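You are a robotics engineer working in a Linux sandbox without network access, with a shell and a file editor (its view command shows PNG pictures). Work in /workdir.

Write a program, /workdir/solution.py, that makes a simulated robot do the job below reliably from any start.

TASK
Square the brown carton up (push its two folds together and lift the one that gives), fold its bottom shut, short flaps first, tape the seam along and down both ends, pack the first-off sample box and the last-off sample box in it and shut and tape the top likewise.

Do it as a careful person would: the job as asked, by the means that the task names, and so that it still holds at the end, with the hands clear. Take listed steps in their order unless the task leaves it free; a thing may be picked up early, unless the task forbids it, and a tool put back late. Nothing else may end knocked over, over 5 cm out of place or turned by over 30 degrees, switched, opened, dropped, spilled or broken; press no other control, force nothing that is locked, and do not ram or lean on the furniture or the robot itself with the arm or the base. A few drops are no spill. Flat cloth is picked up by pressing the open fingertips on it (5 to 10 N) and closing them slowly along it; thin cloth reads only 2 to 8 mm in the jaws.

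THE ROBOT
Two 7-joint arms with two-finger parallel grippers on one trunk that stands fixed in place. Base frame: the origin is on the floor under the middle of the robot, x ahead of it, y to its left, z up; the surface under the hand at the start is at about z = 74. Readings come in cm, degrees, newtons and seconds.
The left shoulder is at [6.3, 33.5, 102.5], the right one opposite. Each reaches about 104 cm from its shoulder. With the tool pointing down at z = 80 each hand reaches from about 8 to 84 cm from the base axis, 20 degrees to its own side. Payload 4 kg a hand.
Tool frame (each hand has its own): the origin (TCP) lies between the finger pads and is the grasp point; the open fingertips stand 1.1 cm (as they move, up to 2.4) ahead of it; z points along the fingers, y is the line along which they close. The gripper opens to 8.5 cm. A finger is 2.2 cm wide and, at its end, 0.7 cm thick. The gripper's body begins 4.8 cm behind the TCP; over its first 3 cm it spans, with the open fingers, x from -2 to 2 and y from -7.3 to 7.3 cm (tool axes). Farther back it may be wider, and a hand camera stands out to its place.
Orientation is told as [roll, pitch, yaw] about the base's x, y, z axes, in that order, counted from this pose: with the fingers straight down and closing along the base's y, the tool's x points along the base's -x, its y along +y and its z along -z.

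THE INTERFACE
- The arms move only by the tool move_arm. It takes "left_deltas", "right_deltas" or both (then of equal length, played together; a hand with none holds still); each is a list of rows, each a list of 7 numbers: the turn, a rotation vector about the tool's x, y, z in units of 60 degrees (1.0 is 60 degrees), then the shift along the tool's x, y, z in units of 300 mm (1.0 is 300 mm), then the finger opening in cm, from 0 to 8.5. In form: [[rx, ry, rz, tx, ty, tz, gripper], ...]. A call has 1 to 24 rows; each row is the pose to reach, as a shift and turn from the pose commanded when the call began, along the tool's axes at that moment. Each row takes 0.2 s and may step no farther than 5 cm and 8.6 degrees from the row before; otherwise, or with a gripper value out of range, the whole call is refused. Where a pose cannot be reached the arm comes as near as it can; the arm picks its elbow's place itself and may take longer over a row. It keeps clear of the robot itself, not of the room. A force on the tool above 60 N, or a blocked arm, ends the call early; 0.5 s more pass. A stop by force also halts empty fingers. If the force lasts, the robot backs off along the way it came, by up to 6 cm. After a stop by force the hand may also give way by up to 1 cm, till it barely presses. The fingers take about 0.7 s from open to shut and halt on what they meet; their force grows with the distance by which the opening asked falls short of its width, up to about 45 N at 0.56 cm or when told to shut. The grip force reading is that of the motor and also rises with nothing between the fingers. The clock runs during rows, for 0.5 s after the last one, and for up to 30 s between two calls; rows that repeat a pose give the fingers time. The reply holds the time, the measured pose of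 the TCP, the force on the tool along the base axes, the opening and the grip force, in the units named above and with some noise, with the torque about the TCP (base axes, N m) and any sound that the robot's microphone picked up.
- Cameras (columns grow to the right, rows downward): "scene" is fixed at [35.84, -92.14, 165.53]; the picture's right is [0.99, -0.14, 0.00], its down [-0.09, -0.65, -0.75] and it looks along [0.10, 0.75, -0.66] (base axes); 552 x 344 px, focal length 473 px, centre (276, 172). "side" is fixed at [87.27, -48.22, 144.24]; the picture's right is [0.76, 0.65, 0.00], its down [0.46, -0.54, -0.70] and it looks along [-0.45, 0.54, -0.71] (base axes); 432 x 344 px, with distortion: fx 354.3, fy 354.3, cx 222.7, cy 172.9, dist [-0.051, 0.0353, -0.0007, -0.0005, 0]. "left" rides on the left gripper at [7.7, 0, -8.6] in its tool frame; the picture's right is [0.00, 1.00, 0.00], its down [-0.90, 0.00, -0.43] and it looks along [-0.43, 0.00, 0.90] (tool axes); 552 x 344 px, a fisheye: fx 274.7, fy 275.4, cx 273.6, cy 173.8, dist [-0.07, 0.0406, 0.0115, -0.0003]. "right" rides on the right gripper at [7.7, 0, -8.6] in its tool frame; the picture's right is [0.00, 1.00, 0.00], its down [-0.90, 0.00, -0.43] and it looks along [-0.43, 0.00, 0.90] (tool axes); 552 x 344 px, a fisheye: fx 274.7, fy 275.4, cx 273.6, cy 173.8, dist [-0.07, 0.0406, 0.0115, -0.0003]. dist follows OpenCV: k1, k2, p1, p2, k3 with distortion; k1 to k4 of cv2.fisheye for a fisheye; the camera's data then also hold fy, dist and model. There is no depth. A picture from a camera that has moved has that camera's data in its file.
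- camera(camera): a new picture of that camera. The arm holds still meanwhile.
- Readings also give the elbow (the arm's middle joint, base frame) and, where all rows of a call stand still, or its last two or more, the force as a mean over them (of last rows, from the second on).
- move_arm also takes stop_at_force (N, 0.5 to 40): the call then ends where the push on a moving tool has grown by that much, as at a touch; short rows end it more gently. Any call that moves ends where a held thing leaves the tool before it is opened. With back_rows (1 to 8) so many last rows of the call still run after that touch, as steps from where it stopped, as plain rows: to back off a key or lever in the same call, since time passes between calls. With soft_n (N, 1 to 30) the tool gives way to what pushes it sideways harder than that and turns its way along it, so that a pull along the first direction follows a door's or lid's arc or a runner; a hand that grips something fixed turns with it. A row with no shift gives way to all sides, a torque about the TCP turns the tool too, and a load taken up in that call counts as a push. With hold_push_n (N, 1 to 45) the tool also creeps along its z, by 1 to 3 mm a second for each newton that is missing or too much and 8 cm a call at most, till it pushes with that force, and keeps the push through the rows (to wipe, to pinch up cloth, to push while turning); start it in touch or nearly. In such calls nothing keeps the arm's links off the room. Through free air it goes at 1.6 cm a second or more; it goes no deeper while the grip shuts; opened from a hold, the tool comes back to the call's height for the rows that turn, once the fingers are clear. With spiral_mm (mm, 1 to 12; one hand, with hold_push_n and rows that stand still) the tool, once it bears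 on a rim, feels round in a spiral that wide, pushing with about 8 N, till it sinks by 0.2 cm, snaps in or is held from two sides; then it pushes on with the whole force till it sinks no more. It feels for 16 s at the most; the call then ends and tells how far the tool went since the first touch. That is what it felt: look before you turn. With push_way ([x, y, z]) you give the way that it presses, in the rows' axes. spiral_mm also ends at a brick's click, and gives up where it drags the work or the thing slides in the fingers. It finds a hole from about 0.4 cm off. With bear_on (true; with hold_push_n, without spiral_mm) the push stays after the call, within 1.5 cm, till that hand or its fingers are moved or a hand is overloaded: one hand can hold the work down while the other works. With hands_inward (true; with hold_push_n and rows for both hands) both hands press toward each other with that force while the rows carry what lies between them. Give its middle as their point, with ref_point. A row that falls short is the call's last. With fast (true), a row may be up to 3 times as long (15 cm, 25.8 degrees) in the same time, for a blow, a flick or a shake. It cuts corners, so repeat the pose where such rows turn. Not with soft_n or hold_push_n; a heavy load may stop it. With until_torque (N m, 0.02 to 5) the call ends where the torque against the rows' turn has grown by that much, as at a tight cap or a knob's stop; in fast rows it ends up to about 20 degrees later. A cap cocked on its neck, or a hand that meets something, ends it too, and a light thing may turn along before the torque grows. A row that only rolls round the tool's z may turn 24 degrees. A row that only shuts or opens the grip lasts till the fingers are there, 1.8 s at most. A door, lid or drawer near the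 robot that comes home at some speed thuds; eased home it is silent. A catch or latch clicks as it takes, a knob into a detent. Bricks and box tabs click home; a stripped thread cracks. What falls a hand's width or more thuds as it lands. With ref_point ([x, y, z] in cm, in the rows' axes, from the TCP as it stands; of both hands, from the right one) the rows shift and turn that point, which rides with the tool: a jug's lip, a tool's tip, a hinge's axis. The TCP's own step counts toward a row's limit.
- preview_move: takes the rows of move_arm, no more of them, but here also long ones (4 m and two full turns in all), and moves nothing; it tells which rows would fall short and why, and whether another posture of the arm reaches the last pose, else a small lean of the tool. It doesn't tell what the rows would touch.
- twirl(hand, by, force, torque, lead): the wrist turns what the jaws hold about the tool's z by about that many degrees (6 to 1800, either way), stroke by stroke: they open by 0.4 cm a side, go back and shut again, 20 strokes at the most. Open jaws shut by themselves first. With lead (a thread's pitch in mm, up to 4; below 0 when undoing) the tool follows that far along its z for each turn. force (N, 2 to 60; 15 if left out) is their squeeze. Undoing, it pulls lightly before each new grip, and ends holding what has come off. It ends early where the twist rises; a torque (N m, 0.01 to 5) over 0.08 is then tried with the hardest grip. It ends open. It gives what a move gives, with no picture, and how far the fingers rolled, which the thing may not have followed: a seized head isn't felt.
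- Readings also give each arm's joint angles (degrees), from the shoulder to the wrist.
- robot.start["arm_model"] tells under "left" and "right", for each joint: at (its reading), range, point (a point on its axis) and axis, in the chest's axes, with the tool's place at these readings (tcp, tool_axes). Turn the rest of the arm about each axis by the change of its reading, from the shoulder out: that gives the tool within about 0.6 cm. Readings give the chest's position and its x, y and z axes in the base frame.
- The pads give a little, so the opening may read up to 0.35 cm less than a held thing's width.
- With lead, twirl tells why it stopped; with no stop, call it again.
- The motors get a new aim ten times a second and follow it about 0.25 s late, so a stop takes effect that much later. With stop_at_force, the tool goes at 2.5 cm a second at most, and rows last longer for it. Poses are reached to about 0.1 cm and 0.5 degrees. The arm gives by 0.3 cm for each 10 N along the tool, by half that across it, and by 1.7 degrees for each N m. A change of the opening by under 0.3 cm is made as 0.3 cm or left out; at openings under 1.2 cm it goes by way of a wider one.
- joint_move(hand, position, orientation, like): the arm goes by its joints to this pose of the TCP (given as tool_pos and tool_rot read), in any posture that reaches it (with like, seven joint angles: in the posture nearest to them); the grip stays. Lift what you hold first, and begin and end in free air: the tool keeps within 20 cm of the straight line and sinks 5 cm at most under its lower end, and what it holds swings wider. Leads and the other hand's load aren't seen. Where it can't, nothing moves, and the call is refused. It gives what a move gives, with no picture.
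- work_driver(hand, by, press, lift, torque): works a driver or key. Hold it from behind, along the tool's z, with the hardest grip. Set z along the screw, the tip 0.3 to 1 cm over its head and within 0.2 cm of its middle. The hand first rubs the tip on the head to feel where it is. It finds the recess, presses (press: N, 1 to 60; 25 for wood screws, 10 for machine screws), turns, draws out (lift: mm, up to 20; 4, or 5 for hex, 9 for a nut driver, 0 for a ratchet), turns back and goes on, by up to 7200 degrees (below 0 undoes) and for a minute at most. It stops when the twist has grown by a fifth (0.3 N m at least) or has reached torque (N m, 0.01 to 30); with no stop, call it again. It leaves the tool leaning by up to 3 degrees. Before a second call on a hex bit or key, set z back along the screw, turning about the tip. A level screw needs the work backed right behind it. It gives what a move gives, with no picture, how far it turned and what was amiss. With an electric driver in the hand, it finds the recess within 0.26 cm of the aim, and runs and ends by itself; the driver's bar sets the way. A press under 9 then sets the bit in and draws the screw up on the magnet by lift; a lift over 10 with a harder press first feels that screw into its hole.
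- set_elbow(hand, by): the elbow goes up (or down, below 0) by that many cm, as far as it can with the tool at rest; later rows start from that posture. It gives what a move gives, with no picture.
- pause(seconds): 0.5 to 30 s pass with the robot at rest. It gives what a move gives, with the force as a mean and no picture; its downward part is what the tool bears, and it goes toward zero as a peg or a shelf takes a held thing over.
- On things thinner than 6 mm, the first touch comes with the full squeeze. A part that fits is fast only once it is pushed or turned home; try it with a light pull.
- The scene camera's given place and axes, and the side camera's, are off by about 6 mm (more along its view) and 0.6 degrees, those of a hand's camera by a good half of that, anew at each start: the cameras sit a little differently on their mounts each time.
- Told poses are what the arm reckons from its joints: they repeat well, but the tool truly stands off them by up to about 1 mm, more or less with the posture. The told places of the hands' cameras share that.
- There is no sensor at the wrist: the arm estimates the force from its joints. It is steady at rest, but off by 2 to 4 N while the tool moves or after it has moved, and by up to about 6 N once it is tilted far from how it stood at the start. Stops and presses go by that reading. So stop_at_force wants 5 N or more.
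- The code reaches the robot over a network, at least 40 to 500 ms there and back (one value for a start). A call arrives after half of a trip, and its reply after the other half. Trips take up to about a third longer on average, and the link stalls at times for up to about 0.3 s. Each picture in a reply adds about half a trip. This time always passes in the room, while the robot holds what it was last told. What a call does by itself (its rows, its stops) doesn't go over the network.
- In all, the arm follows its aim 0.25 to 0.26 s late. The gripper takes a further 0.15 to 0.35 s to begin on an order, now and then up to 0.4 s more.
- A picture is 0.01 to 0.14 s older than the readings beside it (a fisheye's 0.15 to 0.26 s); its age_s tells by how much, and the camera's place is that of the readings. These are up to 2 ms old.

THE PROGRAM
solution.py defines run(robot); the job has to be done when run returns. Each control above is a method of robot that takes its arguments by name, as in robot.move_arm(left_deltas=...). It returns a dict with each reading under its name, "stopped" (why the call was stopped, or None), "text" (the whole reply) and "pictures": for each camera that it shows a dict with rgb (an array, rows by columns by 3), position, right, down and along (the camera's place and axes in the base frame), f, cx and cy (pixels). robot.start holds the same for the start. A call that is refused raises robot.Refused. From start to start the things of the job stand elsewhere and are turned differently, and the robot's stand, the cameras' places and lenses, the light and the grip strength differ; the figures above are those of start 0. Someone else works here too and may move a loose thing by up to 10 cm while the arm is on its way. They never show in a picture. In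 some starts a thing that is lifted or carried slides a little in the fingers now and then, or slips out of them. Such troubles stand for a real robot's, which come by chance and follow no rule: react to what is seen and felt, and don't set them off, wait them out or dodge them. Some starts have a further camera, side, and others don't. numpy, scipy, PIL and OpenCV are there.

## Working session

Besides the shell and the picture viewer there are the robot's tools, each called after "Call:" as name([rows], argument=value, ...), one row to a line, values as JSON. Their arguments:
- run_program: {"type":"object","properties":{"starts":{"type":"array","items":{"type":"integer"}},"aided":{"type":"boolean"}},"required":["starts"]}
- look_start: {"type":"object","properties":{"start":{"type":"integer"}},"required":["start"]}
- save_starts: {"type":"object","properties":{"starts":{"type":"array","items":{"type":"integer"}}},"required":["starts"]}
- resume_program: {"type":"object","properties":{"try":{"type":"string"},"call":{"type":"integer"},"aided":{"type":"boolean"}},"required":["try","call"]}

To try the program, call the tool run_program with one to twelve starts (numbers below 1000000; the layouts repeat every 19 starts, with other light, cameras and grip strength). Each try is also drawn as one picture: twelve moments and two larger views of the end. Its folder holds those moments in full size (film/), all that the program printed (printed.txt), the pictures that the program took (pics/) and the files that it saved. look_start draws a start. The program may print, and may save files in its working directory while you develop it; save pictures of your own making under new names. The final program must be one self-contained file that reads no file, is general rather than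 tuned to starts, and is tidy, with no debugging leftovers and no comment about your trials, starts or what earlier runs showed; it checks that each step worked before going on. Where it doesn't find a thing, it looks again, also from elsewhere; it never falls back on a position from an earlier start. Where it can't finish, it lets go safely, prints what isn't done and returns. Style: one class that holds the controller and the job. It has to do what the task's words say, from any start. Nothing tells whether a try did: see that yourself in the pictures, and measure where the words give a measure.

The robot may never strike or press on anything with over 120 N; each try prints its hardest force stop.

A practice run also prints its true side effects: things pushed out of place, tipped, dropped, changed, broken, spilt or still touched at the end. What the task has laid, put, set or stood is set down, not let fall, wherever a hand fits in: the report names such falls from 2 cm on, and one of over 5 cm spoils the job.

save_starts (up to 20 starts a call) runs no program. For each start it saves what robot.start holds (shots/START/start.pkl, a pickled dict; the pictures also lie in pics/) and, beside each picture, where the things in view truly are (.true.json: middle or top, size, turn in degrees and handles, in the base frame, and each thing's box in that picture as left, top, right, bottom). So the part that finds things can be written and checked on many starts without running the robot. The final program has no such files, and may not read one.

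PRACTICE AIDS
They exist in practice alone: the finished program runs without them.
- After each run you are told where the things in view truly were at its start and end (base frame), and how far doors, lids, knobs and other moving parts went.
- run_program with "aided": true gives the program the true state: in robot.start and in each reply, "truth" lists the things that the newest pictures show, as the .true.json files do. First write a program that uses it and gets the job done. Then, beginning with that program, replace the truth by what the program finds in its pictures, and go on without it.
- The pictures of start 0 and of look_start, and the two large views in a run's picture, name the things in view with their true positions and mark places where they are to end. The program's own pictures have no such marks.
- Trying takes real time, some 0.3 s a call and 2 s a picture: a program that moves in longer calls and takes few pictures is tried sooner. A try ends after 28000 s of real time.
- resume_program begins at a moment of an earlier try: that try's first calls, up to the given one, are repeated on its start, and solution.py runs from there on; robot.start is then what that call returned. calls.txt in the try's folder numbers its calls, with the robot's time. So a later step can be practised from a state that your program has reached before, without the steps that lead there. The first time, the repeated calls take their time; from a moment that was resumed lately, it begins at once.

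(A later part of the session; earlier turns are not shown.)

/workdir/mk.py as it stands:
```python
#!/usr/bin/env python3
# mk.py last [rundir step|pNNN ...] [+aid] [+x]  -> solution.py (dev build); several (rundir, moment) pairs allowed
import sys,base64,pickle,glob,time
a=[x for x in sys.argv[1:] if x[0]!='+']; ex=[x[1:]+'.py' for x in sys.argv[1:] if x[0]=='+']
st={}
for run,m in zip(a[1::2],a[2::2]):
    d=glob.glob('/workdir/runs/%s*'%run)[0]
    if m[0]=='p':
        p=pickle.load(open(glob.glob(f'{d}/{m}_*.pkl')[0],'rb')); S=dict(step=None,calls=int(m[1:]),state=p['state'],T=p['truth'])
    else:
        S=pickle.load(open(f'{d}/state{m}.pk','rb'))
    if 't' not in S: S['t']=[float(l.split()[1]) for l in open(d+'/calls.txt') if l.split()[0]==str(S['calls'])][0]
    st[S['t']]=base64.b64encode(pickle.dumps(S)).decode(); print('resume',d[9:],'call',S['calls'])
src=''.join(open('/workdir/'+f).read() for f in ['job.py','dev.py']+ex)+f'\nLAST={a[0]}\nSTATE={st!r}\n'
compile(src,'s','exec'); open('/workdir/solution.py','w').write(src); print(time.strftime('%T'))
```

```bash
cd /workdir && sed -n 830,1240p job.py
```

```text
        def over_fold(along, height):
            """The outer pad lies on the right wall and the inner fingertip on the upper one."""
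            return tips_at(base + along * u + height * Z - 2.25 * slant, fork, 4.5)

        def on_fold(angle, press=0.0, out=0.0):
            along = LONG + 2 * WIDE * cos(angle) - 0.3 + max(0, -1.5 * cos(angle) / sin(angle))
            return over_fold(along + out, 2 * WIDE * sin(angle) - 0.76 - press)

        if self.stance == 'flat':
            self.swing(left=[left(-12, 14), left(-11, 0)], right=[right(25.5, 14), right(25.5, 0)])
            self.approach(left=left(-12, 2), right=right(25.5, 2))
            self.go(left=[left(-12, -0.05), left(-9.6, -0.05)],
                    right=[right(25.5, 0.15), right(23.5, 0.15)], step=1)
            self.stance = 'lying'
            self.go(left=[left(-9.4, -0.05), left(-7.3, -0.05)],
                    right=[right(23.3, 2), right(21.2, 2)], step=0.3, hold=2)
            self.go(left=left(-9.4, 0.05), right=right(23, 3), step=0.5)
            self.go(left=[left(-9.4, 0.05)] * 4 + [left(-9.9, 0.15, 30)],
                    right=[arc(angle, -0.6, 0.5, -6) for angle in (20, 30, 40, 50)]
                    + [arc(angle, 0, 1.5, 0) for angle in (60, 70, 80, 90)], step=1.5)
            self.go(right=[arc(angle, 0.5, 1.5, 0) for angle in (75, 60, 45, 30)]
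                    + [right(24, 8, 0), right(24, 13, 0)], step=3)
            start = 30
        else:
            self.swing(left=[left(-12, 16, 30), left(-11, 0, 30)])
            self.approach(left=[left(-11, 2, 30), left(-11, 0.15, 30), left(-9.9, 0.15, 30)])
            start = self.corner - 9
        self.swing(right=[shifted(on_fold(start, 0, 1.5), 7 * Z), on_fold(start), on_fold(130)])
        self.go(right=[on_fold(start, 0, 1.5)] + [on_fold(angle) for angle in np.linspace(start, 90, 5)]
                + [on_fold(90, 0.8)], step=1.5)
        self.go(left=[left(-10.8, 2, 30), left(-11.5, 8, 30), left(-15, 20, 30), left(-28, 22, 20)])
        self.go(right=[on_fold(angle, 0.6) for angle in (100, 110, 120, 127, 132)], step=1)
        self.pause(7)
        self.go(right=[on_fold(angle, -1.5) for angle in (130, 110, 100, 90, 80)]
                + [over_fold(17, 22)], step=2)
        self.at = base
        self.find_carton()

    # ---- Turning the carton ----

    def tumble(self, stance, sense, lean, offset):
        """Squeezes the end walls and gives the carton a quarter turn about its length.

        With sense 1 the upper side comes towards the robot. The hands begin leaning that way
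        by lean, and hold the walls at offset from their middles.
        """
        u, middle, twist = self.u, self.middle, heading(self.u, -Y)
        before, after = MIDDLE[self.stance], MIDDLE[stance]
        open_end = TALL + FLAP if self.stance == 'lying' and stance == 'inverted' else after

        def pose(hand, part, lift, clear=-0.35, back=0):
            up = rot(u, lean) @ Z
            tool = axes(-SIDE[hand] * u * cos(32) - up * sin(32), up)
            edge = offset + SIDE[hand] * (LONG + CARD + clear) * u
            point, _, gap = tips_at(edge - 1.1 * tool[:, 0], tool, 6.0)
            turn = rot(Z, twist * part) @ rot(u, sense * 90 * part - back)
            height = before * cos(90 * part) + open_end * sin(90 * part) + lift
            centre = self.at + (self.fold_spot - self.at) * part + height * Z
            return centre + turn @ point, turn @ tool, gap

        def both(*poses):
            return {hand: [pose(hand, *args) for args in poses] for hand in HANDS}

        carry = [(part, 1.5) for part in np.linspace(0, 1, 7)]
        self.swing(**both((0, 9, 5), (0, 0), *carry))
        if sense > 0:
            self.raise_elbows()
        self.approach(**both((0, 0, 2.5), (0, 0, 0.6)))
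        self.go(**both((0, 0)), step=0.3, hold=1)
        self.stance = stance
        self.go(**both(*carry), step=2, turn=6)
        self.go(**both((1, -0.1), (1, -0.1), (1, 0, 0.5), (1, 1, 3)), step=0.8)
        # Leaning back first keeps the wrists from turning inside out as they rise.
        back = max(0, lean + sense * 90 + 5)
        self.go(**both((1, 2, 3, back), (1, 12, 6, back)))
        self.at, self.u = self.fold_spot, -Y
        self.find_carton()

    def swivel(self, spot, way):
        """Squeezes the end walls from above and moves the carton to a spot, with u along way."""
        if np.linalg.norm(self.at - spot) < 1.5 and self.u @ way > cos(4):
            return
        at, u, twist, height = self.at, self.u, heading(self.u, way), self.rim[2] - TABLE - 3

        def pose(hand, part, lift, clear=-0.3):
            out = SIDE[hand] * rot(Z, twist * part) @ u
            lean = 4 if hand == 'left' else 18
            tool = axes(-Z * cos(lean) - out * sin(lean), -SIDE[hand] * out)
            edge = at + (spot - at) * part + (LONG + CARD + clear) * out + (height + lift) * Z
            return tips_at(edge - 1.1 * SIDE[hand] * tool[:, 0], tool, 6.0)

        def both(*poses):
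            return {hand: [pose(hand, *args) for args in poses] for hand in HANDS}

        carry = [(part, 0.5) for part in np.linspace(0, 1, 10)]
        self.swing(**both((0, 11, 2), (0, 0), *carry[::3]))
        self.approach(**both((0, 0, 2), (0, 0, 0.6)))
        self.go(**both((0, 0)), step=0.3)
        self.go(**both(*carry), turn=6)
        self.go(**both((1, 0), (1, 0), (1, 0, 0.5), (1, 0, 2)), step=1)
        self.go(**both((1, 11, 2)))
        self.at, self.u = spot, way
        self.find_carton()

    def stand_inverted(self):
        self.tumble('inverted', -1, 20, 1.5 * Z)

    def lay_over(self):
        self.bottom_shut = True
        self.swivel(self.fold_spot, -Y)
        self.tumble('lying', 1, -70, 0 * Z)

    def stand_upright(self):
        self.tumble('upright', 1, -55, 2 * self.n)

    # ---- Folding the flaps ----

    @staticmethod
    def on_flap(crease, out, angle, reach, lean, gap):
        """Fingertips on the outer face of a flap that is folded in by an angle."""
        tool = axes(-Z * cos(lean) - out * sin(lean), out)
        along, normal = Z * cos(angle) - out * sin(angle), out * cos(angle) + Z * sin(angle)
        edge = 1.1 * np.clip(5 * tool[:, 0] @ normal, -1, 1) * tool[:, 0]
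        return tips_at(crease + reach * along + CARD * normal + edge, tool, gap)

    def fold_short_flaps(self):
        """Folds both short flaps in at once and holds them till their creases have set."""
        def both(*angles):
            return {hand: [self.on_flap(self.rim + SIDE[hand] * LONG * self.u - CARD * Z,
                                        SIDE[hand] * self.u, angle, 4.5, 20, 0.0)
                           for angle in angles] for hand in HANDS}

        deepest = 111 if self.stance == 'upright' else 118
        self.swing(**{hand: shifted(path[0], 5 * Z) for hand, path in both(-25).items()})
        self.approach(**both(-25))
        self.go(**both(0, 15, 30, 45, 60, 75, 90, 100, deepest), step=1.5)
        self.pause(7)
        self.go(**both(100, 90, 75, 60, 45), step=2)
        self.find_carton()

    def fold_long_flaps(self):
        """While the left hand holds the short flaps down, the right one rolls the near long flap
        over them by its edge. The left hand then folds the far one."""
        rim, u, n = self.rim, self.u, self.n
        pinch = axes(-u * sin(62) - Z * cos(62), Z)

        def near(angle, gap=0.0, back=0.0):
            turn = rot(-u, angle)
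            grip = 9.6 * u - CARD / 2 * n + 5 * Z - back * pinch[:, 2]
            return rim - WIDE * n + turn @ grip, turn @ pinch, gap

        def far(angle):
            return self.on_flap(rim + WIDE * n, n, angle, 5, 0, 8.5)

        def above(height, across=2.8):
            return tips_at(rim + across * n + height * Z, axes(-Z, n), 8.5)

        start = min(self.flaps[3], 50) if self.flaps[3] > 10 else 0
        self.swing(left=[above(10), far(0)],
                   right=[shifted(near(start, 3, 6), 4 * Z), near(start), near(72)])
        self.approach(left=above(5), right=near(start, 3, 5))
        self.go(left=above(-0.7), step=1.5)
        self.approach(right=near(start, 3))
        self.grip('right', 'flap', 0.0, CARD / 2)
        self.go(right=[near(angle) for angle in np.linspace(start, 50, 6)], turn=5)
        self.go(left=[above(9), above(9, 10.5), far(-15)], step=3)
        self.go(left=[far(angle) for angle in (0, 15, 30, 45, 60, 75, 90, 94)],
                right=[near(angle) for angle in (50, 50, 50, 50, 56, 62, 67, 72)], step=1.5)
        self.pause(8)
        self.go(left=[far(angle) for angle in (75, 60, 45)] + [above(9, 4)],
                right=[near(angle) for angle in (62, 52, 45)], step=2)
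        del self.held['right']
        self.set_gap('right', 2.0, 2)
        self.go(right=[near(45, 2, 5), shifted(near(45, 2, 8), 5 * Z)], step=2)
        self.find_carton()

    # ---- Taping ----

    def hold_seam(self):
        """The left fingers close both long flaps and hold them, one on either side of the seam."""
        tool = axes(-Z * cos(15) - self.u * sin(15), self.u)

        def pose(angle, lift=0.0):
            gap = 2 * (WIDE - 5.2 * sin(angle) - CARD * cos(angle))
            height = 5.2 * cos(angle) + CARD * sin(angle) + 0.28 + lift
            return tips_at(self.rim + 3 * self.u + height * Z, tool, gap)

        self.swing(left=[pose(38, 5), pose(90)])
        self.go(left=[pose(angle) for angle in (38, 45, 52, 60, 68, 76, 83, 90)] + [pose(90, -0.8)],
                step=0.5)

    def hold_side(self):
        """The left fingers move out of the gun's way and press the carton to the table."""
        tool = axes(-Z * cos(30) + self.n * sin(30), -self.n)

        def pose(lift, across=-5):
            return tips_at(self.rim + across * self.n + (0.9 + lift) * Z, tool, 8.5)

        self.go(left=shifted(self.aim['left'], 4 * Z), step=1)
        self.go(left=shifted(self.aim['left'], 2 * Z - 8 * self.n))
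        self.swing(left=[pose(5, -7), pose(0)])
        self.go(left=[pose(1.5), pose(0.3)], step=1.2, hold=1)
        free = self.force('left')
        self.press('left', -Z, 14, lambda: (self.force('left') - free)[2], 0.04, 2.0)

    @staticmethod
    def over_gun(gun, height, gap):
        at, along = gun
        lie = np.column_stack([along, np.cross(Z, along), Z])
        return at + lie @ GUN_GRIP + (GUN_HEIGHT + height) * Z, axes(-Z, along), gap

    def gun_pose(self, along, height, lean, across=0.0):
        """The hand's pose with the gun's roller at a place by the seam and its handle leaning back."""
        down = self.u * sin(lean) - Z * cos(lean)
        lie = np.column_stack([down, np.cross(self.n, down), self.n])
        roller = self.rim + along * self.u + across * self.n + height * Z
        return roller - lie @ self.roller, axes(-self.n, down), 0.0

    def gun_between(self):
        """The gun hanging clear of everything, between its place and the carton."""
        _, tool, gap = self.gun_pose(0, 0, -5)
        return self.rim + np.array([2, -22, 23]), rot(Z, -15) @ tool, gap

    def gun_place(self, at_end=False):
        """Where the gun belongs: where it was found, but meanwhile clear of the work."""
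        at, along = self.gun_home or self.gun
        return at if at_end or at[1] < -41 else np.array([at[0], -46, TABLE]), along

    def gun_lies(self, place, slack=3):
        return np.linalg.norm(self.gun[0] - place[0]) < slack and self.gun[1] @ place[1] > cos(15)

    def look_at_gun(self):
        if not self.find_gun(self.see('right')):
            raise RuntimeError('the tape gun is not where it was')

    def take_gun(self):
        for _ in range(TRIES):
            gun = self.gun
            self.rise(19, ['right'])
            self.swing(right=[self.over_gun(gun, 16, 4.6), self.over_gun(gun, 0, 4.6)])
            self.look_at_gun()
            if self.gun_lies(gun):
                gun = self.gun
                self.approach(right=self.over_gun(gun, 6, 4.6))
                self.look_at_gun()
                if self.gun_lies(gun, 1):
                    break
        else:
            raise RuntimeError('the tape gun does not stay in place')
        self.approach(right=self.over_gun(gun, 0, 4.6))
        self.grip('right', 'tape gun', 0.0, 1.7)
        self.hub, self.roller = self.find_hub(), GUN_ROLLER - GUN_GRIP
        self.gun_home = self.gun_home or gun
        self.go(right=self.over_gun(gun, 1.5, 0.0), step=0.5)
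        self.go(right=self.over_gun(gun, 22, 0.0), step=2.5)

    def lay_gun(self, place):
        self.go(right=[self.over_gun(place, 22, 0.0), self.over_gun(place, 6, 0.0)], turn=6, step=3)
        self.go(right=self.over_gun(place, 1, 0.0), step=1, guard=12)
        self.set_down('right', self.over_gun(place, -0.05, 0.0), 4.6)
        self.go(right=self.over_gun(place, 16, 4.6))
        self.look_at_gun()

    def move_gun(self, at_end=False):
        self.take_gun()
        self.lay_gun(self.gun_place(at_end))

    def tape(self):
        """Runs one strip up the left end, along the seam and down the right end, and cuts it.

        On the end walls the roller is driven in past the touch, so that the fingers give a
        little and keep it pressed on.
        """
        def stroke(*poses, step=0.6, turn=4):
            self.go(right=[self.gun_pose(*pose) for pose in poses], step=step, turn=turn)

        def twist():
            return np.array(self.now['right_moment']) @ self.n

        def bear(pose, way, force, load, give):
            """Presses the roller on; where it then is tells how the gun sits in the hand."""
            self.press('right', way, force, load, give, 1.8)
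            point, tool, _ = self.gun_pose(*pose)
            self.roller = self.roller + (point - self.aim['right'][0]) @ tool * [1, -1, -1]

        self.swivel(self.tape_spot, rot(Z, 210) @ X)
        self.stand_by('right')
        self.hold_seam()
        self.take_gun()
        self.go(right=self.gun_between(), turn=6, step=3)
        stroke((-12, 4, -5, 6), (-13.5, 3, -5), step=3, turn=6)
        slide = self.find_hub() - self.hub
        if np.linalg.norm(slide) > 0.7:
            raise RuntimeError('the tape gun has slid in the fingers')
        self.roller = self.roller + slide * [1, -1, -1.7]
        stroke((-13, -4, -5), (-13, -4, -5), step=2)
        weight, slack = self.force('right')[2], twist()
        stroke((-11.7, -4, -5), step=0.4)
        bear((-11.35, -4, -5), self.u, 2.5, lambda: (twist() - slack) / 0.18, 0.14)
        stroke((-10.35, -4, -5), step=0.2)
        stroke((-9.95, 0, -5), (-9.95, 0.7, -5), (-9.6, 1.05, -5), (-8, 1.05, -5), step=0.4)
        bear((-8, 1.05, -5), -Z, 7, lambda: self.force('right')[2] - weight, 0.04)
        stroke((-5, 1.05, -2))
        self.hold_side()
        stroke((2, 1.05, 8), (9, 1.05, 8), (10.2, 1, 5), (10.8, 0.5, 0), (11, 0, -8),
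               (10.9, -0.6, -18), (10.8, -0.9, -35), (10.7, -1.2, -54))
        stroke((10.1, -1.2, -54), (9.5, -4.2, -54), step=0.3)
        stroke((9.7, -4.2, -50), (10, -4.2, -46), (10.3, -4.2, -42), (10.9, -4.2, -38), turn=2)
        stroke((14, -4.2, -35), (16, 3, -20), step=2)
        self.go(left=shifted(self.aim['left'], 8 * Z - 4 * self.n))
        stroke((14, 4, -5, 12), step=3, turn=6)
        self.go(right=self.gun_between(), turn=6, step=3)
        self.lay_gun(self.gun_place(self.stance == 'upright'))
        self.find_carton()

    def is_taped(self):
        """Whether the last pictures show shut flaps, and tape on the seam and down both ends."""
        rim, u, n = self.rim, self.u, self.n
        return (min(self.flaps[2:]) > 75
                and shows_tape(self.views, rim + 2 * CARD * Z, u, np.arange(-9, 9.1, 0.5), n)
                and all(shows_tape([view], rim + SIDE[hand] * (LONG + CARD) * u, -Z,
                                   np.arange(1, 3.1, 0.25), n) for hand, view in zip(HANDS, self.views)))

    # ---- The job ----

    def let_go(self):
        """Sets down what the hands hold and draws them back."""
        for hand in reversed(HANDS):
            self.resync(hand)
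            name = self.held.get(hand, [None])[0]
            if name == 'tape gun':
                self.go(right=shifted(self.aim[hand], 8 * Z), step=1)
                if self.aim[hand][1][2, 2] > -0.9:
                    self.go(right=self.gun_between(), turn=6, step=3)
                self.lay_gun(self.gun_place())
            elif name in NAMES.values():
                self.set_down(hand, shifted(self.aim[hand], (TABLE + 2 - self.aim[hand][0][2]) * Z), 8.5)
            else:
                self.held.pop(hand, None)
                self.set_gap(hand, max(self.aim[hand][2], 2.0))
            self.go(step=1, **{hand: shifted(self.aim[hand], 2 * Z - 4 * self.aim[hand][1][:, 2])})
        self.rise(28)

    def attempt(self, name, action, done):
        """Does a step till the pictures show that it is done. After a mishap it looks afresh."""
        upset = False
        for _ in range(TRIES):
            try:
                if upset:
                    self.let_go()
                    if self.stance != 'flat':
                        self.find_carton()
                    self.look_around()
                    upset = False
                if not done():
                    action()
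                if done():
                    return True
                print(f'The pictures do not show this as done yet: {name}.')
            except (RuntimeError, self.robot.Refused) as mishap:
                print(f'While trying to {name}: {mishap}.')
                upset = True
        return False

    def steps(self):
        def shutting(end):
            return [(f'fold the short {end} flaps', self.fold_short_flaps, lambda: min(self.flaps[:2]) > 45),
                    (f'fold the long {end} flaps', self.fold_long_flaps, lambda: min(self.flaps[2:]) > 28),
                    (f'tape the {end}', self.tape, self.is_taped)]

        def packing(colour):
            return f'pack the {NAMES[colour]}', lambda: self.pack(colour), lambda: self.is_packed(colour)

        def standing(stance):
            return lambda: self.stance == stance and self.corner > 72

        gun_aside = 'lay the tape gun aside', self.move_gun, lambda: self.gun_lies(self.gun_place())
        return [
            ('find the things', self.survey, lambda: self.park_line is not None),
            ('move the boxes out of the way', self.park_boxes, lambda: all(map(self.is_parked, NAMES))),
            gun_aside,
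            ('square the carton up', self.square, standing('lying')),
            ('stand it on its top flaps', self.stand_inverted, standing('inverted')),
            *shutting('bottom'),
            gun_aside,
            ('lay the carton over', self.lay_over, standing('lying')),
            ('stand it on its bottom', self.stand_upright, standing('upright')),
            packing('green'),
            packing('blue'),
            *shutting('top'),
            ('put the tape gun back', lambda: self.move_gun(True),
             lambda: self.gun_lies(self.gun_place(True)))]

    def run(self):
        steps = self.steps()
        while steps and self.attempt(*steps[0]):
            del steps[0]
        if not steps:
            print('The carton is packed and taped.')
            return
        try:
            self.let_go()
        except (RuntimeError, self.robot.Refused) as mishap:
            print(f'While letting go: {mishap}.')
        print('Not done: ' + '; '.join(step[0] for step in steps) + '.')


def run(robot):
    Job(robot).run()
```

```bash
cd /workdir && ./mk.py 4 && tail -3 solution.py | cut -c1-100; ls runs | tail -5
```

```text
16:38:52

LAST=4
STATE={}
031_start16
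031_start18
031_start5
031_start7
032_start7
```

Call:
run_program(starts=[0,1,5,10,12,13], aided=true)

```text
start 0: the program ran to its end; ended at 264 s after 115 calls; force stops 0; side effects: none; picture: runs/033_start0/film.png
truly, at the start (base frame, cm): brown carton middle [49.0, -4.4, 74.2], turned -98.0 degrees; first-off sample box middle [48.6, 20.9, 77.4], turned -154.0 degrees; brown carton inside top [44.6, -3.8, 81.3], turned -98.0 degrees; last-off sample box middle [38.9, 23.1, 77.4], turned 178.0 degrees; brown carton back wall middle [47.0, -18.3, 75.1], turned to 178.0 degrees (shut 90.0, open 0.0); brown carton back top flap middle [55.6, -19.5, 75.1], turned to 0.0 degrees (shut 90.0, open 0.0); brown carton right wall middle [46.6, -21.3, 74.4], turned to 2.0 degrees (shut 90.0, open 0.0); brown carton back bottom flap middle [38.5, -17.1, 75.1], turned to 0.0 degrees (shut 90.0, open 0.0); red tape gun middle [49.1, -38.5, 76.9], turned 24.0 degrees; brown carton front top flap middle [57.6, -5.6, 74.2], turned to 0.0 degrees (shut 90.0, open 0.0); brown carton left wall middle [49.4, -1.4, 74.8], turned to 2.0 degrees (shut 90.0, open 0.0); brown carton left top flap middle [57.6, -2.6, 74.8], turned to 0.0 degrees (shut 90.0, open 0.0); brown carton front bottom flap middle [40.5, -3.2, 74.2], turned to 0.0 degrees (shut 90.0, open 0.0); brown carton left bottom flap middle [41.3, -0.3, 74.8], turned to 0.0 degrees (shut 90.0, open 0.0); leaflet middle [78.2, 6.0, 87.3], turned -78.0 degrees
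truly, at the end (base frame, cm): brown carton middle [37.0, -3.9, 86.1], turned -90.0 degrees; first-off sample box middle [50.3, 28.9, 77.4], turned -180.0 degrees; brown carton inside top [44.1, -3.9, 90.6], turned -90.0 degrees; last-off sample box middle [37.2, 28.9, 77.4], turned 180.0 degrees; brown carton right bottom flap middle [44.2, -14.2, 94.4], turned to -0.0 degrees (shut 90.0, open 0.0); brown carton left bottom flap middle [44.1, 6.2, 94.4], turned to 0.0 degrees (shut 90.0, open 0.0); brown carton front bottom flap middle [37.0, -3.9, 94.8], turned to 0.1 degrees (shut 90.0, open 0.0); brown carton back bottom flap middle [51.3, -4.1, 94.8], turned to 0.0 degrees (shut 90.0, open 0.0); brown carton right wall middle [44.2, -14.2, 86.1], turned to 89.0 degrees (shut 90.0, open 0.0); brown carton left wall middle [44.1, 6.2, 86.1], turned to 89.0 degrees (shut 90.0, open 0.0); brown carton back wall middle [51.3, -4.1, 86.1], turned to 91.0 degrees (shut 90.0, open 0.0); brown carton right top flap middle [44.2, -14.2, 77.9], turned to -0.0 degrees (shut 90.0, open 0.0); brown carton left top flap middle [44.1, 6.2, 77.9], turned to 0.0 degrees (shut 90.0, open 0.0); brown carton front top flap middle [37.0, -3.9, 77.5], turned to 0.3 degrees (shut 90.0, open 0.0); brown carton back top flap middle [51.3, -4.1, 77.5], turned to -0.1 degrees (shut 90.0, open 0.0); leaflet middle [78.2, 6.0, 87.3], turned -78.0 degrees
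truly, parts that move: brown carton back wall turns from 90 (shut) to 0 (open) degrees: 178 at the start, 45 to 178 on the way, 91 at the end; brown carton back top flap turns from 90 (shut) to 0 (open) degrees: 0 at the start, -0.1 to 0 on the way, -0.1 at the end; brown carton right wall turns from 90 (shut) to 0 (open) degrees: 2 at the start, 2 to 135 on the way, 89 at the end; brown carton back bottom flap turns from 90 (shut) to 0 (open) degrees: 0 at the start, 0 to 0 on the way, 0 at the end; brown carton front top flap turns from 90 (shut) to 0 (open) degrees: 0 at the start, 0 to 0.3 on the way, 0.3 at the end; brown carton left wall turns from 90 (shut) to 0 (open) degrees: 2 at the start, 2 to 135 on the way, 89 at the end; brown carton left top flap turns from 90 (shut) to 0 (open) degrees: 0 at the start, 0 to 0 on the way, 0 at the end; brown carton front bottom flap turns from 90 (shut) to 0 (open) degrees: 0 at the start, 0 to 0.1 on the way, 0.1 at the end

start 1: the program ran to its end; ended at 209 s after 99 calls; force stops 0; side effects: none; picture: runs/033_start1/film.png
truly, at the start (base frame, cm): brown carton middle [46.4, 3.7, 74.2], turned -125.0 degrees; first-off sample box middle [27.6, -16.5, 77.4], turned 121.0 degrees; brown carton inside top [42.7, 6.2, 81.3], turned -125.0 degrees; last-off sample box middle [38.4, 20.7, 77.4], turned 56.0 degrees; brown carton back top flap middle [45.6, -12.7, 75.1], turned to 0.0 degrees (shut 90.0, open 0.0); brown carton right top flap middle [43.5, -15.0, 74.4], turned to -0.0 degrees (shut 90.0, open 0.0); brown carton back wall middle [38.5, -7.8, 75.1], turned to 178.0 degrees (shut 90.0, open 0.0); brown carton front top flap middle [53.5, -1.2, 74.2], turned to 0.0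 degrees (shut 90.0, open 0.0); brown carton right wall middle [36.7, -10.3, 74.4], turned to 2.0 degrees (shut 90.0, open 0.0); brown carton left top flap middle [54.9, 1.5, 74.8], turned to 0.0 degrees (shut 90.0, open 0.0); leaflet middle [78.0, -7.1, 87.3], turned -91.0 degrees; brown carton left wall middle [48.1, 6.2, 74.8], turned to 2.0 degrees (shut 90.0, open 0.0); brown carton back bottom flap middle [31.4, -2.9, 75.1], turned to 0.0 degrees (shut 90.0, open 0.0); brown carton left bottom flap middle [41.3, 10.9, 74.8], turned to 0.0 degrees (shut 90.0, open 0.0); brown carton front bottom flap middle [39.3, 8.6, 74.2], turned to 0.0 degrees (shut 90.0, open 0.0); red tape gun middle [41.4, -50.5, 76.9], turned 16.0 degrees
truly, at the end (base frame, cm): brown carton middle [36.8, -4.2, 86.1], turned -90.0 degrees; first-off sample box middle [47.9, 29.0, 77.4], turned 180.0 degrees; brown carton inside top [44.0, -4.2, 90.6], turned -90.0 degrees; last-off sample box middle [36.2, 29.1, 77.4], turned 0.0 degrees; brown carton left bottom flap middle [44.1, 6.2, 94.4], turned to 0.0 degrees (shut 90.0, open 0.0); brown carton right bottom flap middle [43.9, -14.2, 94.4], turned to -0.0 degrees (shut 90.0, open 0.0); brown carton back bottom flap middle [51.2, -3.9, 94.8], turned to 0.0 degrees (shut 90.0, open 0.0); brown carton front bottom flap middle [36.9, -4.2, 94.8], turned to 0.5 degrees (shut 90.0, open 0.0); brown carton left wall middle [44.1, 6.2, 86.1], turned to 91.7 degrees (shut 90.0, open 0.0); brown carton right wall middle [44.0, -14.2, 86.1], turned to 91.7 degrees (shut 90.0, open 0.0); brown carton back wall middle [51.2, -3.9, 86.1], turned to 88.3 degrees (shut 90.0, open 0.0); brown carton left top flap middle [44.1, 6.2, 77.9], turned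 to 0.0 degrees (shut 90.0, open 0.0); brown carton right top flap middle [43.9, -14.2, 77.9], turned to -0.0 degrees (shut 90.0, open 0.0); brown carton back top flap middle [51.2, -3.9, 77.5], turned to -0.3 degrees (shut 90.0, open 0.0); brown carton front top flap middle [36.9, -4.2, 77.5], turned to 0.4 degrees (shut 90.0, open 0.0); leaflet middle [78.0, -7.1, 87.3], turned -91.0 degrees
truly, parts that move: brown carton back top flap turns from 90 (shut) to 0 (open) degrees: 0 at the start, -0.3 to 0 on the way, -0.3 at the end; brown carton right top flap turns from 90 (shut) to 0 (open) degrees: -0 at the start, -0 to -0 on the way, -0 at the end; brown carton back wall turns from 90 (shut) to 0 (open) degrees: 178 at the start, 45.3 to 178 on the way, 88.3 at the end; brown carton front top flap turns from 90 (shut) to 0 (open) degrees: 0 at the start, 0 to 0.4 on the way, 0.4 at the end; brown carton right wall turns from 90 (shut) to 0 (open) degrees: 2 at the start, 2 to 134.7 on the way, 91.7 at the end; brown carton left top flap turns from 90 (shut) to 0 (open) degrees: 0 at the start, 0 to 0 on the way, 0 at the end; brown carton left wall turns from 90 (shut) to 0 (open) degrees: 2 at the start, 2 to 134.7 on the way, 91.7 at the end; brown carton back bottom flap turns from 90 (shut) to 0 (open) degrees: 0 at the start, 0 to 0 on the way, 0 at the end

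start 5: the program ran to its end; ended at 250 s after 116 calls; force stops 0; side effects: none; picture: runs/033_start5/film.png
truly, at the start (base frame, cm): brown carton middle [38.8, 1.1, 74.2], turned -84.0 degrees; first-off sample box middle [28.3, 19.4, 77.4], turned -178.0 degrees; brown carton inside top [34.4, 0.6, 81.3], turned -84.0 degrees; last-off sample box middle [54.0, 26.7, 77.4], turned -103.0 degrees; brown carton back top flap middle [48.9, -11.9, 75.1], turned to 0.0 degrees (shut 90.0, open 0.0); brown carton back wall middle [40.3, -12.8, 75.1], turned to 178.0 degrees (shut 90.0, open 0.0); brown carton right wall middle [40.6, -15.8, 74.4], turned to 2.0 degrees (shut 90.0, open 0.0); brown carton back bottom flap middle [31.7, -13.7, 75.1], turned to 0.0 degrees (shut 90.0, open 0.0); red tape gun middle [44.3, -30.2, 76.9], turned 27.0 degrees; brown carton right bottom flap middle [32.4, -16.7, 74.4], turned to -0.0 degrees (shut 90.0, open 0.0); brown carton front top flap middle [47.4, 2.0, 74.2], turned to 0.0 degrees (shut 90.0, open 0.0); brown carton left top flap middle [46.7, 5.0, 74.8], turned to 0.0 degrees (shut 90.0, open 0.0); brown carton left wall middle [38.5, 4.1, 74.8], turned to 2.0 degrees (shut 90.0, open 0.0); brown carton front bottom flap middle [30.2, 0.2, 74.2], turned to 0.0 degrees (shut 90.0, open 0.0); brown carton left bottom flap middle [30.3, 3.2, 74.8], turned to 0.0 degrees (shut 90.0, open 0.0); leaflet middle [75.8, -1.1, 87.3], turned -91.0 degrees
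truly, at the end (base frame, cm): brown carton middle [36.7, -3.8, 86.1], turned -89.0 degrees; first-off sample box middle [38.0, 29.0, 77.4], turned -180.0 degrees; brown carton inside top [43.9, -3.8, 90.6], turned -89.0 degrees; last-off sample box middle [52.0, 29.0, 77.4], turned -180.0 degrees; brown carton left bottom flap middle [43.8, 6.3, 94.4], turned to 0.0 degrees (shut 90.0, open 0.0); brown carton right bottom flap middle [44.0, -14.1, 94.4], turned to -0.0 degrees (shut 90.0, open 0.0); brown carton back bottom flap middle [51.1, -4.0, 94.8], turned to 0.0 degrees (shut 90.0, open 0.0); brown carton front bottom flap middle [36.7, -3.8, 94.8], turned to 0.2 degrees (shut 90.0, open 0.0); brown carton left wall middle [43.8, 6.3, 86.1], turned to 88.6 degrees (shut 90.0, open 0.0); brown carton right wall middle [44.0, -14.1, 86.1], turned to 88.6 degrees (shut 90.0, open 0.0); brown carton back wall middle [51.1, -4.0, 86.1], turned to 91.4 degrees (shut 90.0, open 0.0); brown carton left top flap middle [43.8, 6.3, 77.9], turned to 0.0 degrees (shut 90.0, open 0.0); brown carton right top flap middle [44.0, -14.1, 77.9], turned to -0.0 degrees (shut 90.0, open 0.0); brown carton back top flap middle [51.1, -4.0, 77.5], turned to 0.4 degrees (shut 90.0, open 0.0); brown carton front top flap middle [36.7, -3.8, 77.5], turned to 0.1 degrees (shut 90.0, open 0.0); leaflet middle [75.8, -1.1, 87.3], turned -91.0 degrees
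truly, parts that move: brown carton back top flap turns from 90 (shut) to 0 (open) degrees: 0 at the start, 0 to 0.4 on the way, 0.4 at the end; brown carton back wall turns from 90 (shut) to 0 (open) degrees: 178 at the start, 46.1 to 178 on the way, 91.4 at the end; brown carton right wall turns from 90 (shut) to 0 (open) degrees: 2 at the start, 2 to 133.9 on the way, 88.6 at the end; brown carton back bottom flap turns from 90 (shut) to 0 (open) degrees: 0 at the start, 0 to 0 on the way, 0 at the end; brown carton right bottom flap turns from 90 (shut) to 0 (open) degrees: -0 at the start, -0 to -0 on the way, -0 at the end; brown carton front top flap turns from 90 (shut) to 0 (open) degrees: 0 at the start, 0 to 0.1 on the way, 0.1 at the end; brown carton left top flap turns from 90 (shut) to 0 (open) degrees: 0 at the start, 0 to 0 on the way, 0 at the end; brown carton left wall turns from 90 (shut) to 0 (open) degrees: 2 at the start, 2 to 133.9 on the way, 88.6 at the end

start 10: the program ran to its end; ended at 250 s after 104 calls; force stops 0; side effects: none; picture: runs/033_start10/film.png
truly, at the start (base frame, cm): brown carton middle [39.4, -13.1, 74.2], turned -80.0 degrees; first-off sample box middle [49.5, 3.8, 77.4], turned -112.0 degrees; brown carton inside top [35.0, -13.9, 81.3], turned -80.0 degrees; last-off sample box middle [36.1, 14.5, 77.4], turned -124.0 degrees; brown carton right top flap middle [50.5, -28.4, 74.4], turned to -0.0 degrees (shut 90.0, open 0.0); brown carton back top flap middle [50.3, -25.4, 75.1], turned to 0.0 degrees (shut 90.0, open 0.0); brown carton right wall middle [42.4, -29.9, 74.4], turned to 2.0 degrees (shut 90.0, open 0.0); red tape gun middle [59.1, -52.9, 76.9], turned 6.0 degrees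; brown carton back wall middle [41.8, -26.9, 75.1], turned to 178.0 degrees (shut 90.0, open 0.0); brown carton right bottom flap middle [34.3, -31.3, 74.4], turned to -0.0 degrees (shut 90.0, open 0.0); brown carton back bottom flap middle [33.3, -28.4, 75.1], turned to 0.0 degrees (shut 90.0, open 0.0); leaflet middle [73.5, -13.6, 87.3], turned -79.0 degrees; brown carton front top flap middle [47.9, -11.6, 74.2], turned to 0.0 degrees (shut 90.0, open 0.0); brown carton left top flap middle [46.9, -8.7, 74.8], turned to 0.0 degrees (shut 90.0, open 0.0); brown carton left wall middle [38.8, -10.2, 74.8], turned to 2.0 degrees (shut 90.0, open 0.0); brown carton front bottom flap middle [30.9, -14.7, 74.2], turned to 0.0 degrees (shut 90.0, open 0.0)
truly, at the end (base frame, cm): brown carton middle [36.8, -3.9, 86.1], turned -90.0 degrees; first-off sample box middle [50.4, 29.0, 77.4], turned -180.0 degrees; brown carton inside top [43.9, -3.9, 90.6], turned -90.0 degrees; last-off sample box middle [37.4, 29.0, 77.4], turned -180.0 degrees; brown carton left bottom flap middle [44.0, 6.3, 94.4], turned to 0.0 degrees (shut 90.0, open 0.0); brown carton right bottom flap middle [43.9, -14.1, 94.4], turned to -0.0 degrees (shut 90.0, open 0.0); brown carton back bottom flap middle [51.1, -4.0, 94.8], turned to 0.0 degrees (shut 90.0, open 0.0); brown carton front bottom flap middle [36.8, -3.9, 94.8], turned to 0.2 degrees (shut 90.0, open 0.0); brown carton left wall middle [44.0, 6.3, 86.1], turned to 89.6 degrees (shut 90.0, open 0.0); brown carton right wall middle [43.9, -14.1, 86.1], turned to 89.6 degrees (shut 90.0, open 0.0); brown carton back wall middle [51.1, -4.0, 86.1], turned to 90.4 degrees (shut 90.0, open 0.0); brown carton left top flap middle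 [44.0, 6.3, 77.9], turned to 0.0 degrees (shut 90.0, open 0.0); brown carton right top flap middle [43.9, -14.1, 77.9], turned to -0.0 degrees (shut 90.0, open 0.0); brown carton back top flap middle [51.1, -4.0, 77.5], turned to -0.2 degrees (shut 90.0, open 0.0); brown carton front top flap middle [36.8, -3.9, 77.5], turned to 0.0 degrees (shut 90.0, open 0.0); leaflet middle [73.5, -13.6, 87.3], turned -79.0 degrees
truly, parts that move: brown carton right top flap turns from 90 (shut) to 0 (open) degrees: -0 at the start, -0 to -0 on the way, -0 at the end; brown carton back top flap turns from 90 (shut) to 0 (open) degrees: 0 at the start, -0.2 to 0 on the way, -0.2 at the end; brown carton right wall turns from 90 (shut) to 0 (open) degrees: 2 at the start, 2 to 134.3 on the way, 89.6 at the end; brown carton back wall turns from 90 (shut) to 0 (open) degrees: 178 at the start, 45.7 to 178 on the way, 90.4 at the end; brown carton right bottom flap turns from 90 (shut) to 0 (open) degrees: -0 at the start, -0 to -0 on the way, -0 at the end; brown carton back bottom flap turns from 90 (shut) to 0 (open) degrees: 0 at the start, 0 to 0 on the way, 0 at the end; brown carton front top flap turns from 90 (shut) to 0 (open) degrees: 0 at the start, 0 to 0 on the way, 0 at the end; brown carton left top flap turns from 90 (shut) to 0 (open) degrees: 0 at the start, 0 to 0 on the way, 0 at the end

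start 12: the program ran to its end; ended at 264 s after 121 calls; force stops 0; side effects: none; picture: runs/033_start12/film.png
truly, at the start (base frame, cm): brown carton middle [39.8, -17.6, 74.2], turned -76.0 degrees; first-off sample box middle [59.1, 4.6, 77.4], turned -118.0 degrees; brown carton inside top [35.4, -18.7, 81.3], turned -76.0 degrees; last-off sample box middle [44.7, 11.2, 77.4], turned -127.0 degrees; leaflet middle [68.3, -25.1, 87.3], turned -77.0 degrees; brown carton back top flap middle [51.6, -29.1, 75.1], turned to 0.0 degrees (shut 90.0, open 0.0); brown carton back wall middle [43.2, -31.2, 75.1], turned to 178.0 degrees (shut 90.0, open 0.0); brown carton right top flap middle [51.9, -32.1, 74.4], turned to -0.0 degrees (shut 90.0, open 0.0); brown carton right wall middle [43.9, -34.1, 74.4], turned to 2.0 degrees (shut 90.0, open 0.0); brown carton back bottom flap middle [34.8, -33.3, 75.1], turned to 0.0 degrees (shut 90.0, open 0.0); brown carton front top flap middle [48.1, -15.5, 74.2], turned to 0.0 degrees (shut 90.0, open 0.0); brown carton left top flap middle [47.0, -12.7, 74.8], turned to 0.0 degrees (shut 90.0, open 0.0); brown carton left wall middle [39.0, -14.7, 74.8], turned to 2.0 degrees (shut 90.0, open 0.0); brown carton right bottom flap middle [35.9, -36.1, 74.4], turned to -0.0 degrees (shut 90.0, open 0.0); brown carton front bottom flap middle [31.4, -19.7, 74.2], turned to 0.0 degrees (shut 90.0, open 0.0); brown carton left bottom flap middle [31.0, -16.7, 74.8], turned to 0.0 degrees (shut 90.0, open 0.0)
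truly, at the end (base frame, cm): brown carton middle [35.8, -3.8, 86.1], turned -89.0 degrees; first-off sample box middle [52.2, 29.0, 77.4], turned -180.0 degrees; brown carton inside top [42.9, -3.7, 90.6], turned -89.0 degrees; last-off sample box middle [39.3, 29.0, 77.4], turned 180.0 degrees; brown carton right bottom flap middle [43.1, -14.1, 94.4], turned to 0.0 degrees (shut 90.0, open 0.0); brown carton left bottom flap middle [42.8, 6.2, 94.4], turned to 0.0 degrees (shut 90.0, open 0.0); brown carton back bottom flap middle [50.1, -4.1, 94.8], turned to 0.0 degrees (shut 90.0, open 0.0); brown carton front bottom flap middle [35.8, -3.8, 94.8], turned to 0.2 degrees (shut 90.0, open 0.0); brown carton right wall middle [43.1, -14.1, 86.1], turned to 87.6 degrees (shut 90.0, open 0.0); brown carton left wall middle [42.8, 6.2, 86.1], turned to 87.6 degrees (shut 90.0, open 0.0); brown carton back wall middle [50.1, -4.1, 86.1], turned to 92.4 degrees (shut 90.0, open 0.0); brown carton right top flap middle [43.1, -14.1, 77.9], turned to -0.0 degrees (shut 90.0, open 0.0); brown carton left top flap middle [42.8, 6.2, 77.9], turned to 0.0 degrees (shut 90.0, open 0.0); brown carton back top flap middle [50.2, -4.1, 77.5], turned to -0.3 degrees (shut 90.0, open 0.0); brown carton front top flap middle [35.7, -3.8, 77.5], turned to -0.8 degrees (shut 90.0, open 0.0); leaflet middle [69.0, -24.9, 87.3], turned -79.0 degrees
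truly, parts that move: brown carton back top flap turns from 90 (shut) to 0 (open) degrees: 0 at the start, -0.4 to 0 on the way, -0.3 at the end; brown carton back wall turns from 90 (shut) to 0 (open) degrees: 178 at the start, 45 to 178 on the way, 92.4 at the end; brown carton right top flap turns from 90 (shut) to 0 (open) degrees: -0 at the start, -0 to -0 on the way, -0 at the end; brown carton right wall turns from 90 (shut) to 0 (open) degrees: 2 at the start, 2 to 135 on the way, 87.6 at the end; brown carton back bottom flap turns from 90 (shut) to 0 (open) degrees: 0 at the start, 0 to 0 on the way, 0 at the end; brown carton front top flap turns from 90 (shut) to 0 (open) degrees: 0 at the start, -1.3 to 0 on the way, -0.8 at the end; brown carton left top flap turns from 90 (shut) to 0 (open) degrees: 0 at the start, 0 to 0 on the way, 0 at the end; brown carton left wall turns from 90 (shut) to 0 (open) degrees: 2 at the start, 2 to 135 on the way, 87.6 at the end
While trying to move the boxes out of the way: the last-off sample box is not in the fingers.

start 13: the program ran to its end; ended at 233 s after 97 calls; force stops 0; side effects: none; picture: runs/033_start13/film.png
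truly, at the start (base frame, cm): brown carton middle [34.2, -24.1, 74.2], turned -18.0 degrees; first-off sample box middle [47.2, 10.7, 77.4], turned -61.0 degrees; brown carton inside top [32.8, -28.3, 81.3], turned -18.0 degrees; last-off sample box middle [52.3, -4.2, 77.4], turned 137.0 degrees; brown carton back bottom flap middle [44.9, -36.5, 75.1], turned to 0.0 degrees (shut 90.0, open 0.0); brown carton right bottom flap middle [47.9, -37.0, 74.4], turned to -0.0 degrees (shut 90.0, open 0.0); red tape gun middle [43.8, -57.2, 76.9], turned -5.0 degrees; brown carton back wall middle [47.5, -28.3, 75.1], turned to 178.0 degrees (shut 90.0, open 0.0); brown carton front bottom flap middle [31.6, -32.3, 74.2], turned to 0.0 degrees (shut 90.0, open 0.0); brown carton left top flap middle [33.8, -15.3, 74.8], turned to 0.0 degrees (shut 90.0, open 0.0); brown carton front top flap middle [36.8, -15.8, 74.2], turned to 0.0 degrees (shut 90.0, open 0.0); brown carton left bottom flap middle [28.8, -31.0, 74.8], turned to 0.0 degrees (shut 90.0, open 0.0); brown carton back top flap middle [50.1, -20.0, 75.1], turned to 0.0 degrees (shut 90.0, open 0.0); brown carton right top flap middle [52.9, -21.3, 74.4], turned to -0.0 degrees (shut 90.0, open 0.0); brown carton left wall middle [31.3, -23.2, 74.8], turned to 2.0 degrees (shut 90.0, open 0.0); leaflet middle [73.1, -20.2, 87.3], turned -90.0 degrees
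truly, at the end (base frame, cm): brown carton middle [36.7, -3.9, 86.1], turned -90.0 degrees; first-off sample box middle [47.0, 28.9, 77.4], turned 0.0 degrees; brown carton inside top [43.9, -4.0, 90.6], turned -90.0 degrees; last-off sample box middle [59.0, 28.9, 77.4], turned 180.0 degrees; brown carton left bottom flap middle [44.0, 6.2, 94.4], turned to 0.0 degrees (shut 90.0, open 0.0); brown carton right bottom flap middle [43.8, -14.1, 94.4], turned to -0.0 degrees (shut 90.0, open 0.0); brown carton back bottom flap middle [51.1, -4.0, 94.8], turned to -0.0 degrees (shut 90.0, open 0.0); brown carton front bottom flap middle [36.7, -3.9, 94.8], turned to 0.1 degrees (shut 90.0, open 0.0); brown carton left wall middle [44.0, 6.2, 86.1], turned to 89.9 degrees (shut 90.0, open 0.0); brown carton right wall middle [43.8, -14.1, 86.1], turned to 89.9 degrees (shut 90.0, open 0.0); brown carton back wall middle [51.1, -4.0, 86.1], turned to 90.1 degrees (shut 90.0, open 0.0); brown carton left top flap middle [44.0, 6.2, 77.9], turned to 0.0 degrees (shut 90.0, open 0.0); brown carton right top flap middle [43.8, -14.1, 77.9], turned to -0.0 degrees (shut 90.0, open 0.0); brown carton back top flap middle [51.1, -4.0, 77.5], turned to 0.1 degrees (shut 90.0, open 0.0); brown carton front top flap middle [36.7, -3.9, 77.5], turned to 0.1 degrees (shut 90.0, open 0.0); leaflet middle [73.1, -20.2, 87.3], turned -90.0 degrees
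truly, parts that move: brown carton back bottom flap turns from 90 (shut) to 0 (open) degrees: 0 at the start, 0 to 0 on the way, -0 at the end; brown carton right bottom flap turns from 90 (shut) to 0 (open) degrees: -0 at the start, -0 to -0 on the way, -0 at the end; brown carton back wall turns from 90 (shut) to 0 (open) degrees: 178 at the start, 46 to 178 on the way, 90.1 at the end; brown carton front bottom flap turns from 90 (shut) to 0 (open) degrees: 0 at the start, 0 to 0.1 on the way, 0.1 at the end; brown carton left top flap turns from 90 (shut) to 0 (open) degrees: 0 at the start, 0 to 0 on the way, 0 at the end; brown carton front top flap turns from 90 (shut) to 0 (open) degrees: 0 at the start, 0 to 0.1 on the way, 0.1 at the end; brown carton left bottom flap turns from 90 (shut) to 0 (open) degrees: 0 at the start, 0 to 0 on the way, 0 at the end; brown carton back top flap turns from 90 (shut) to 0 (open) degrees: 0 at the start, 0 to 0.1 on the way, 0.1 at the end
```

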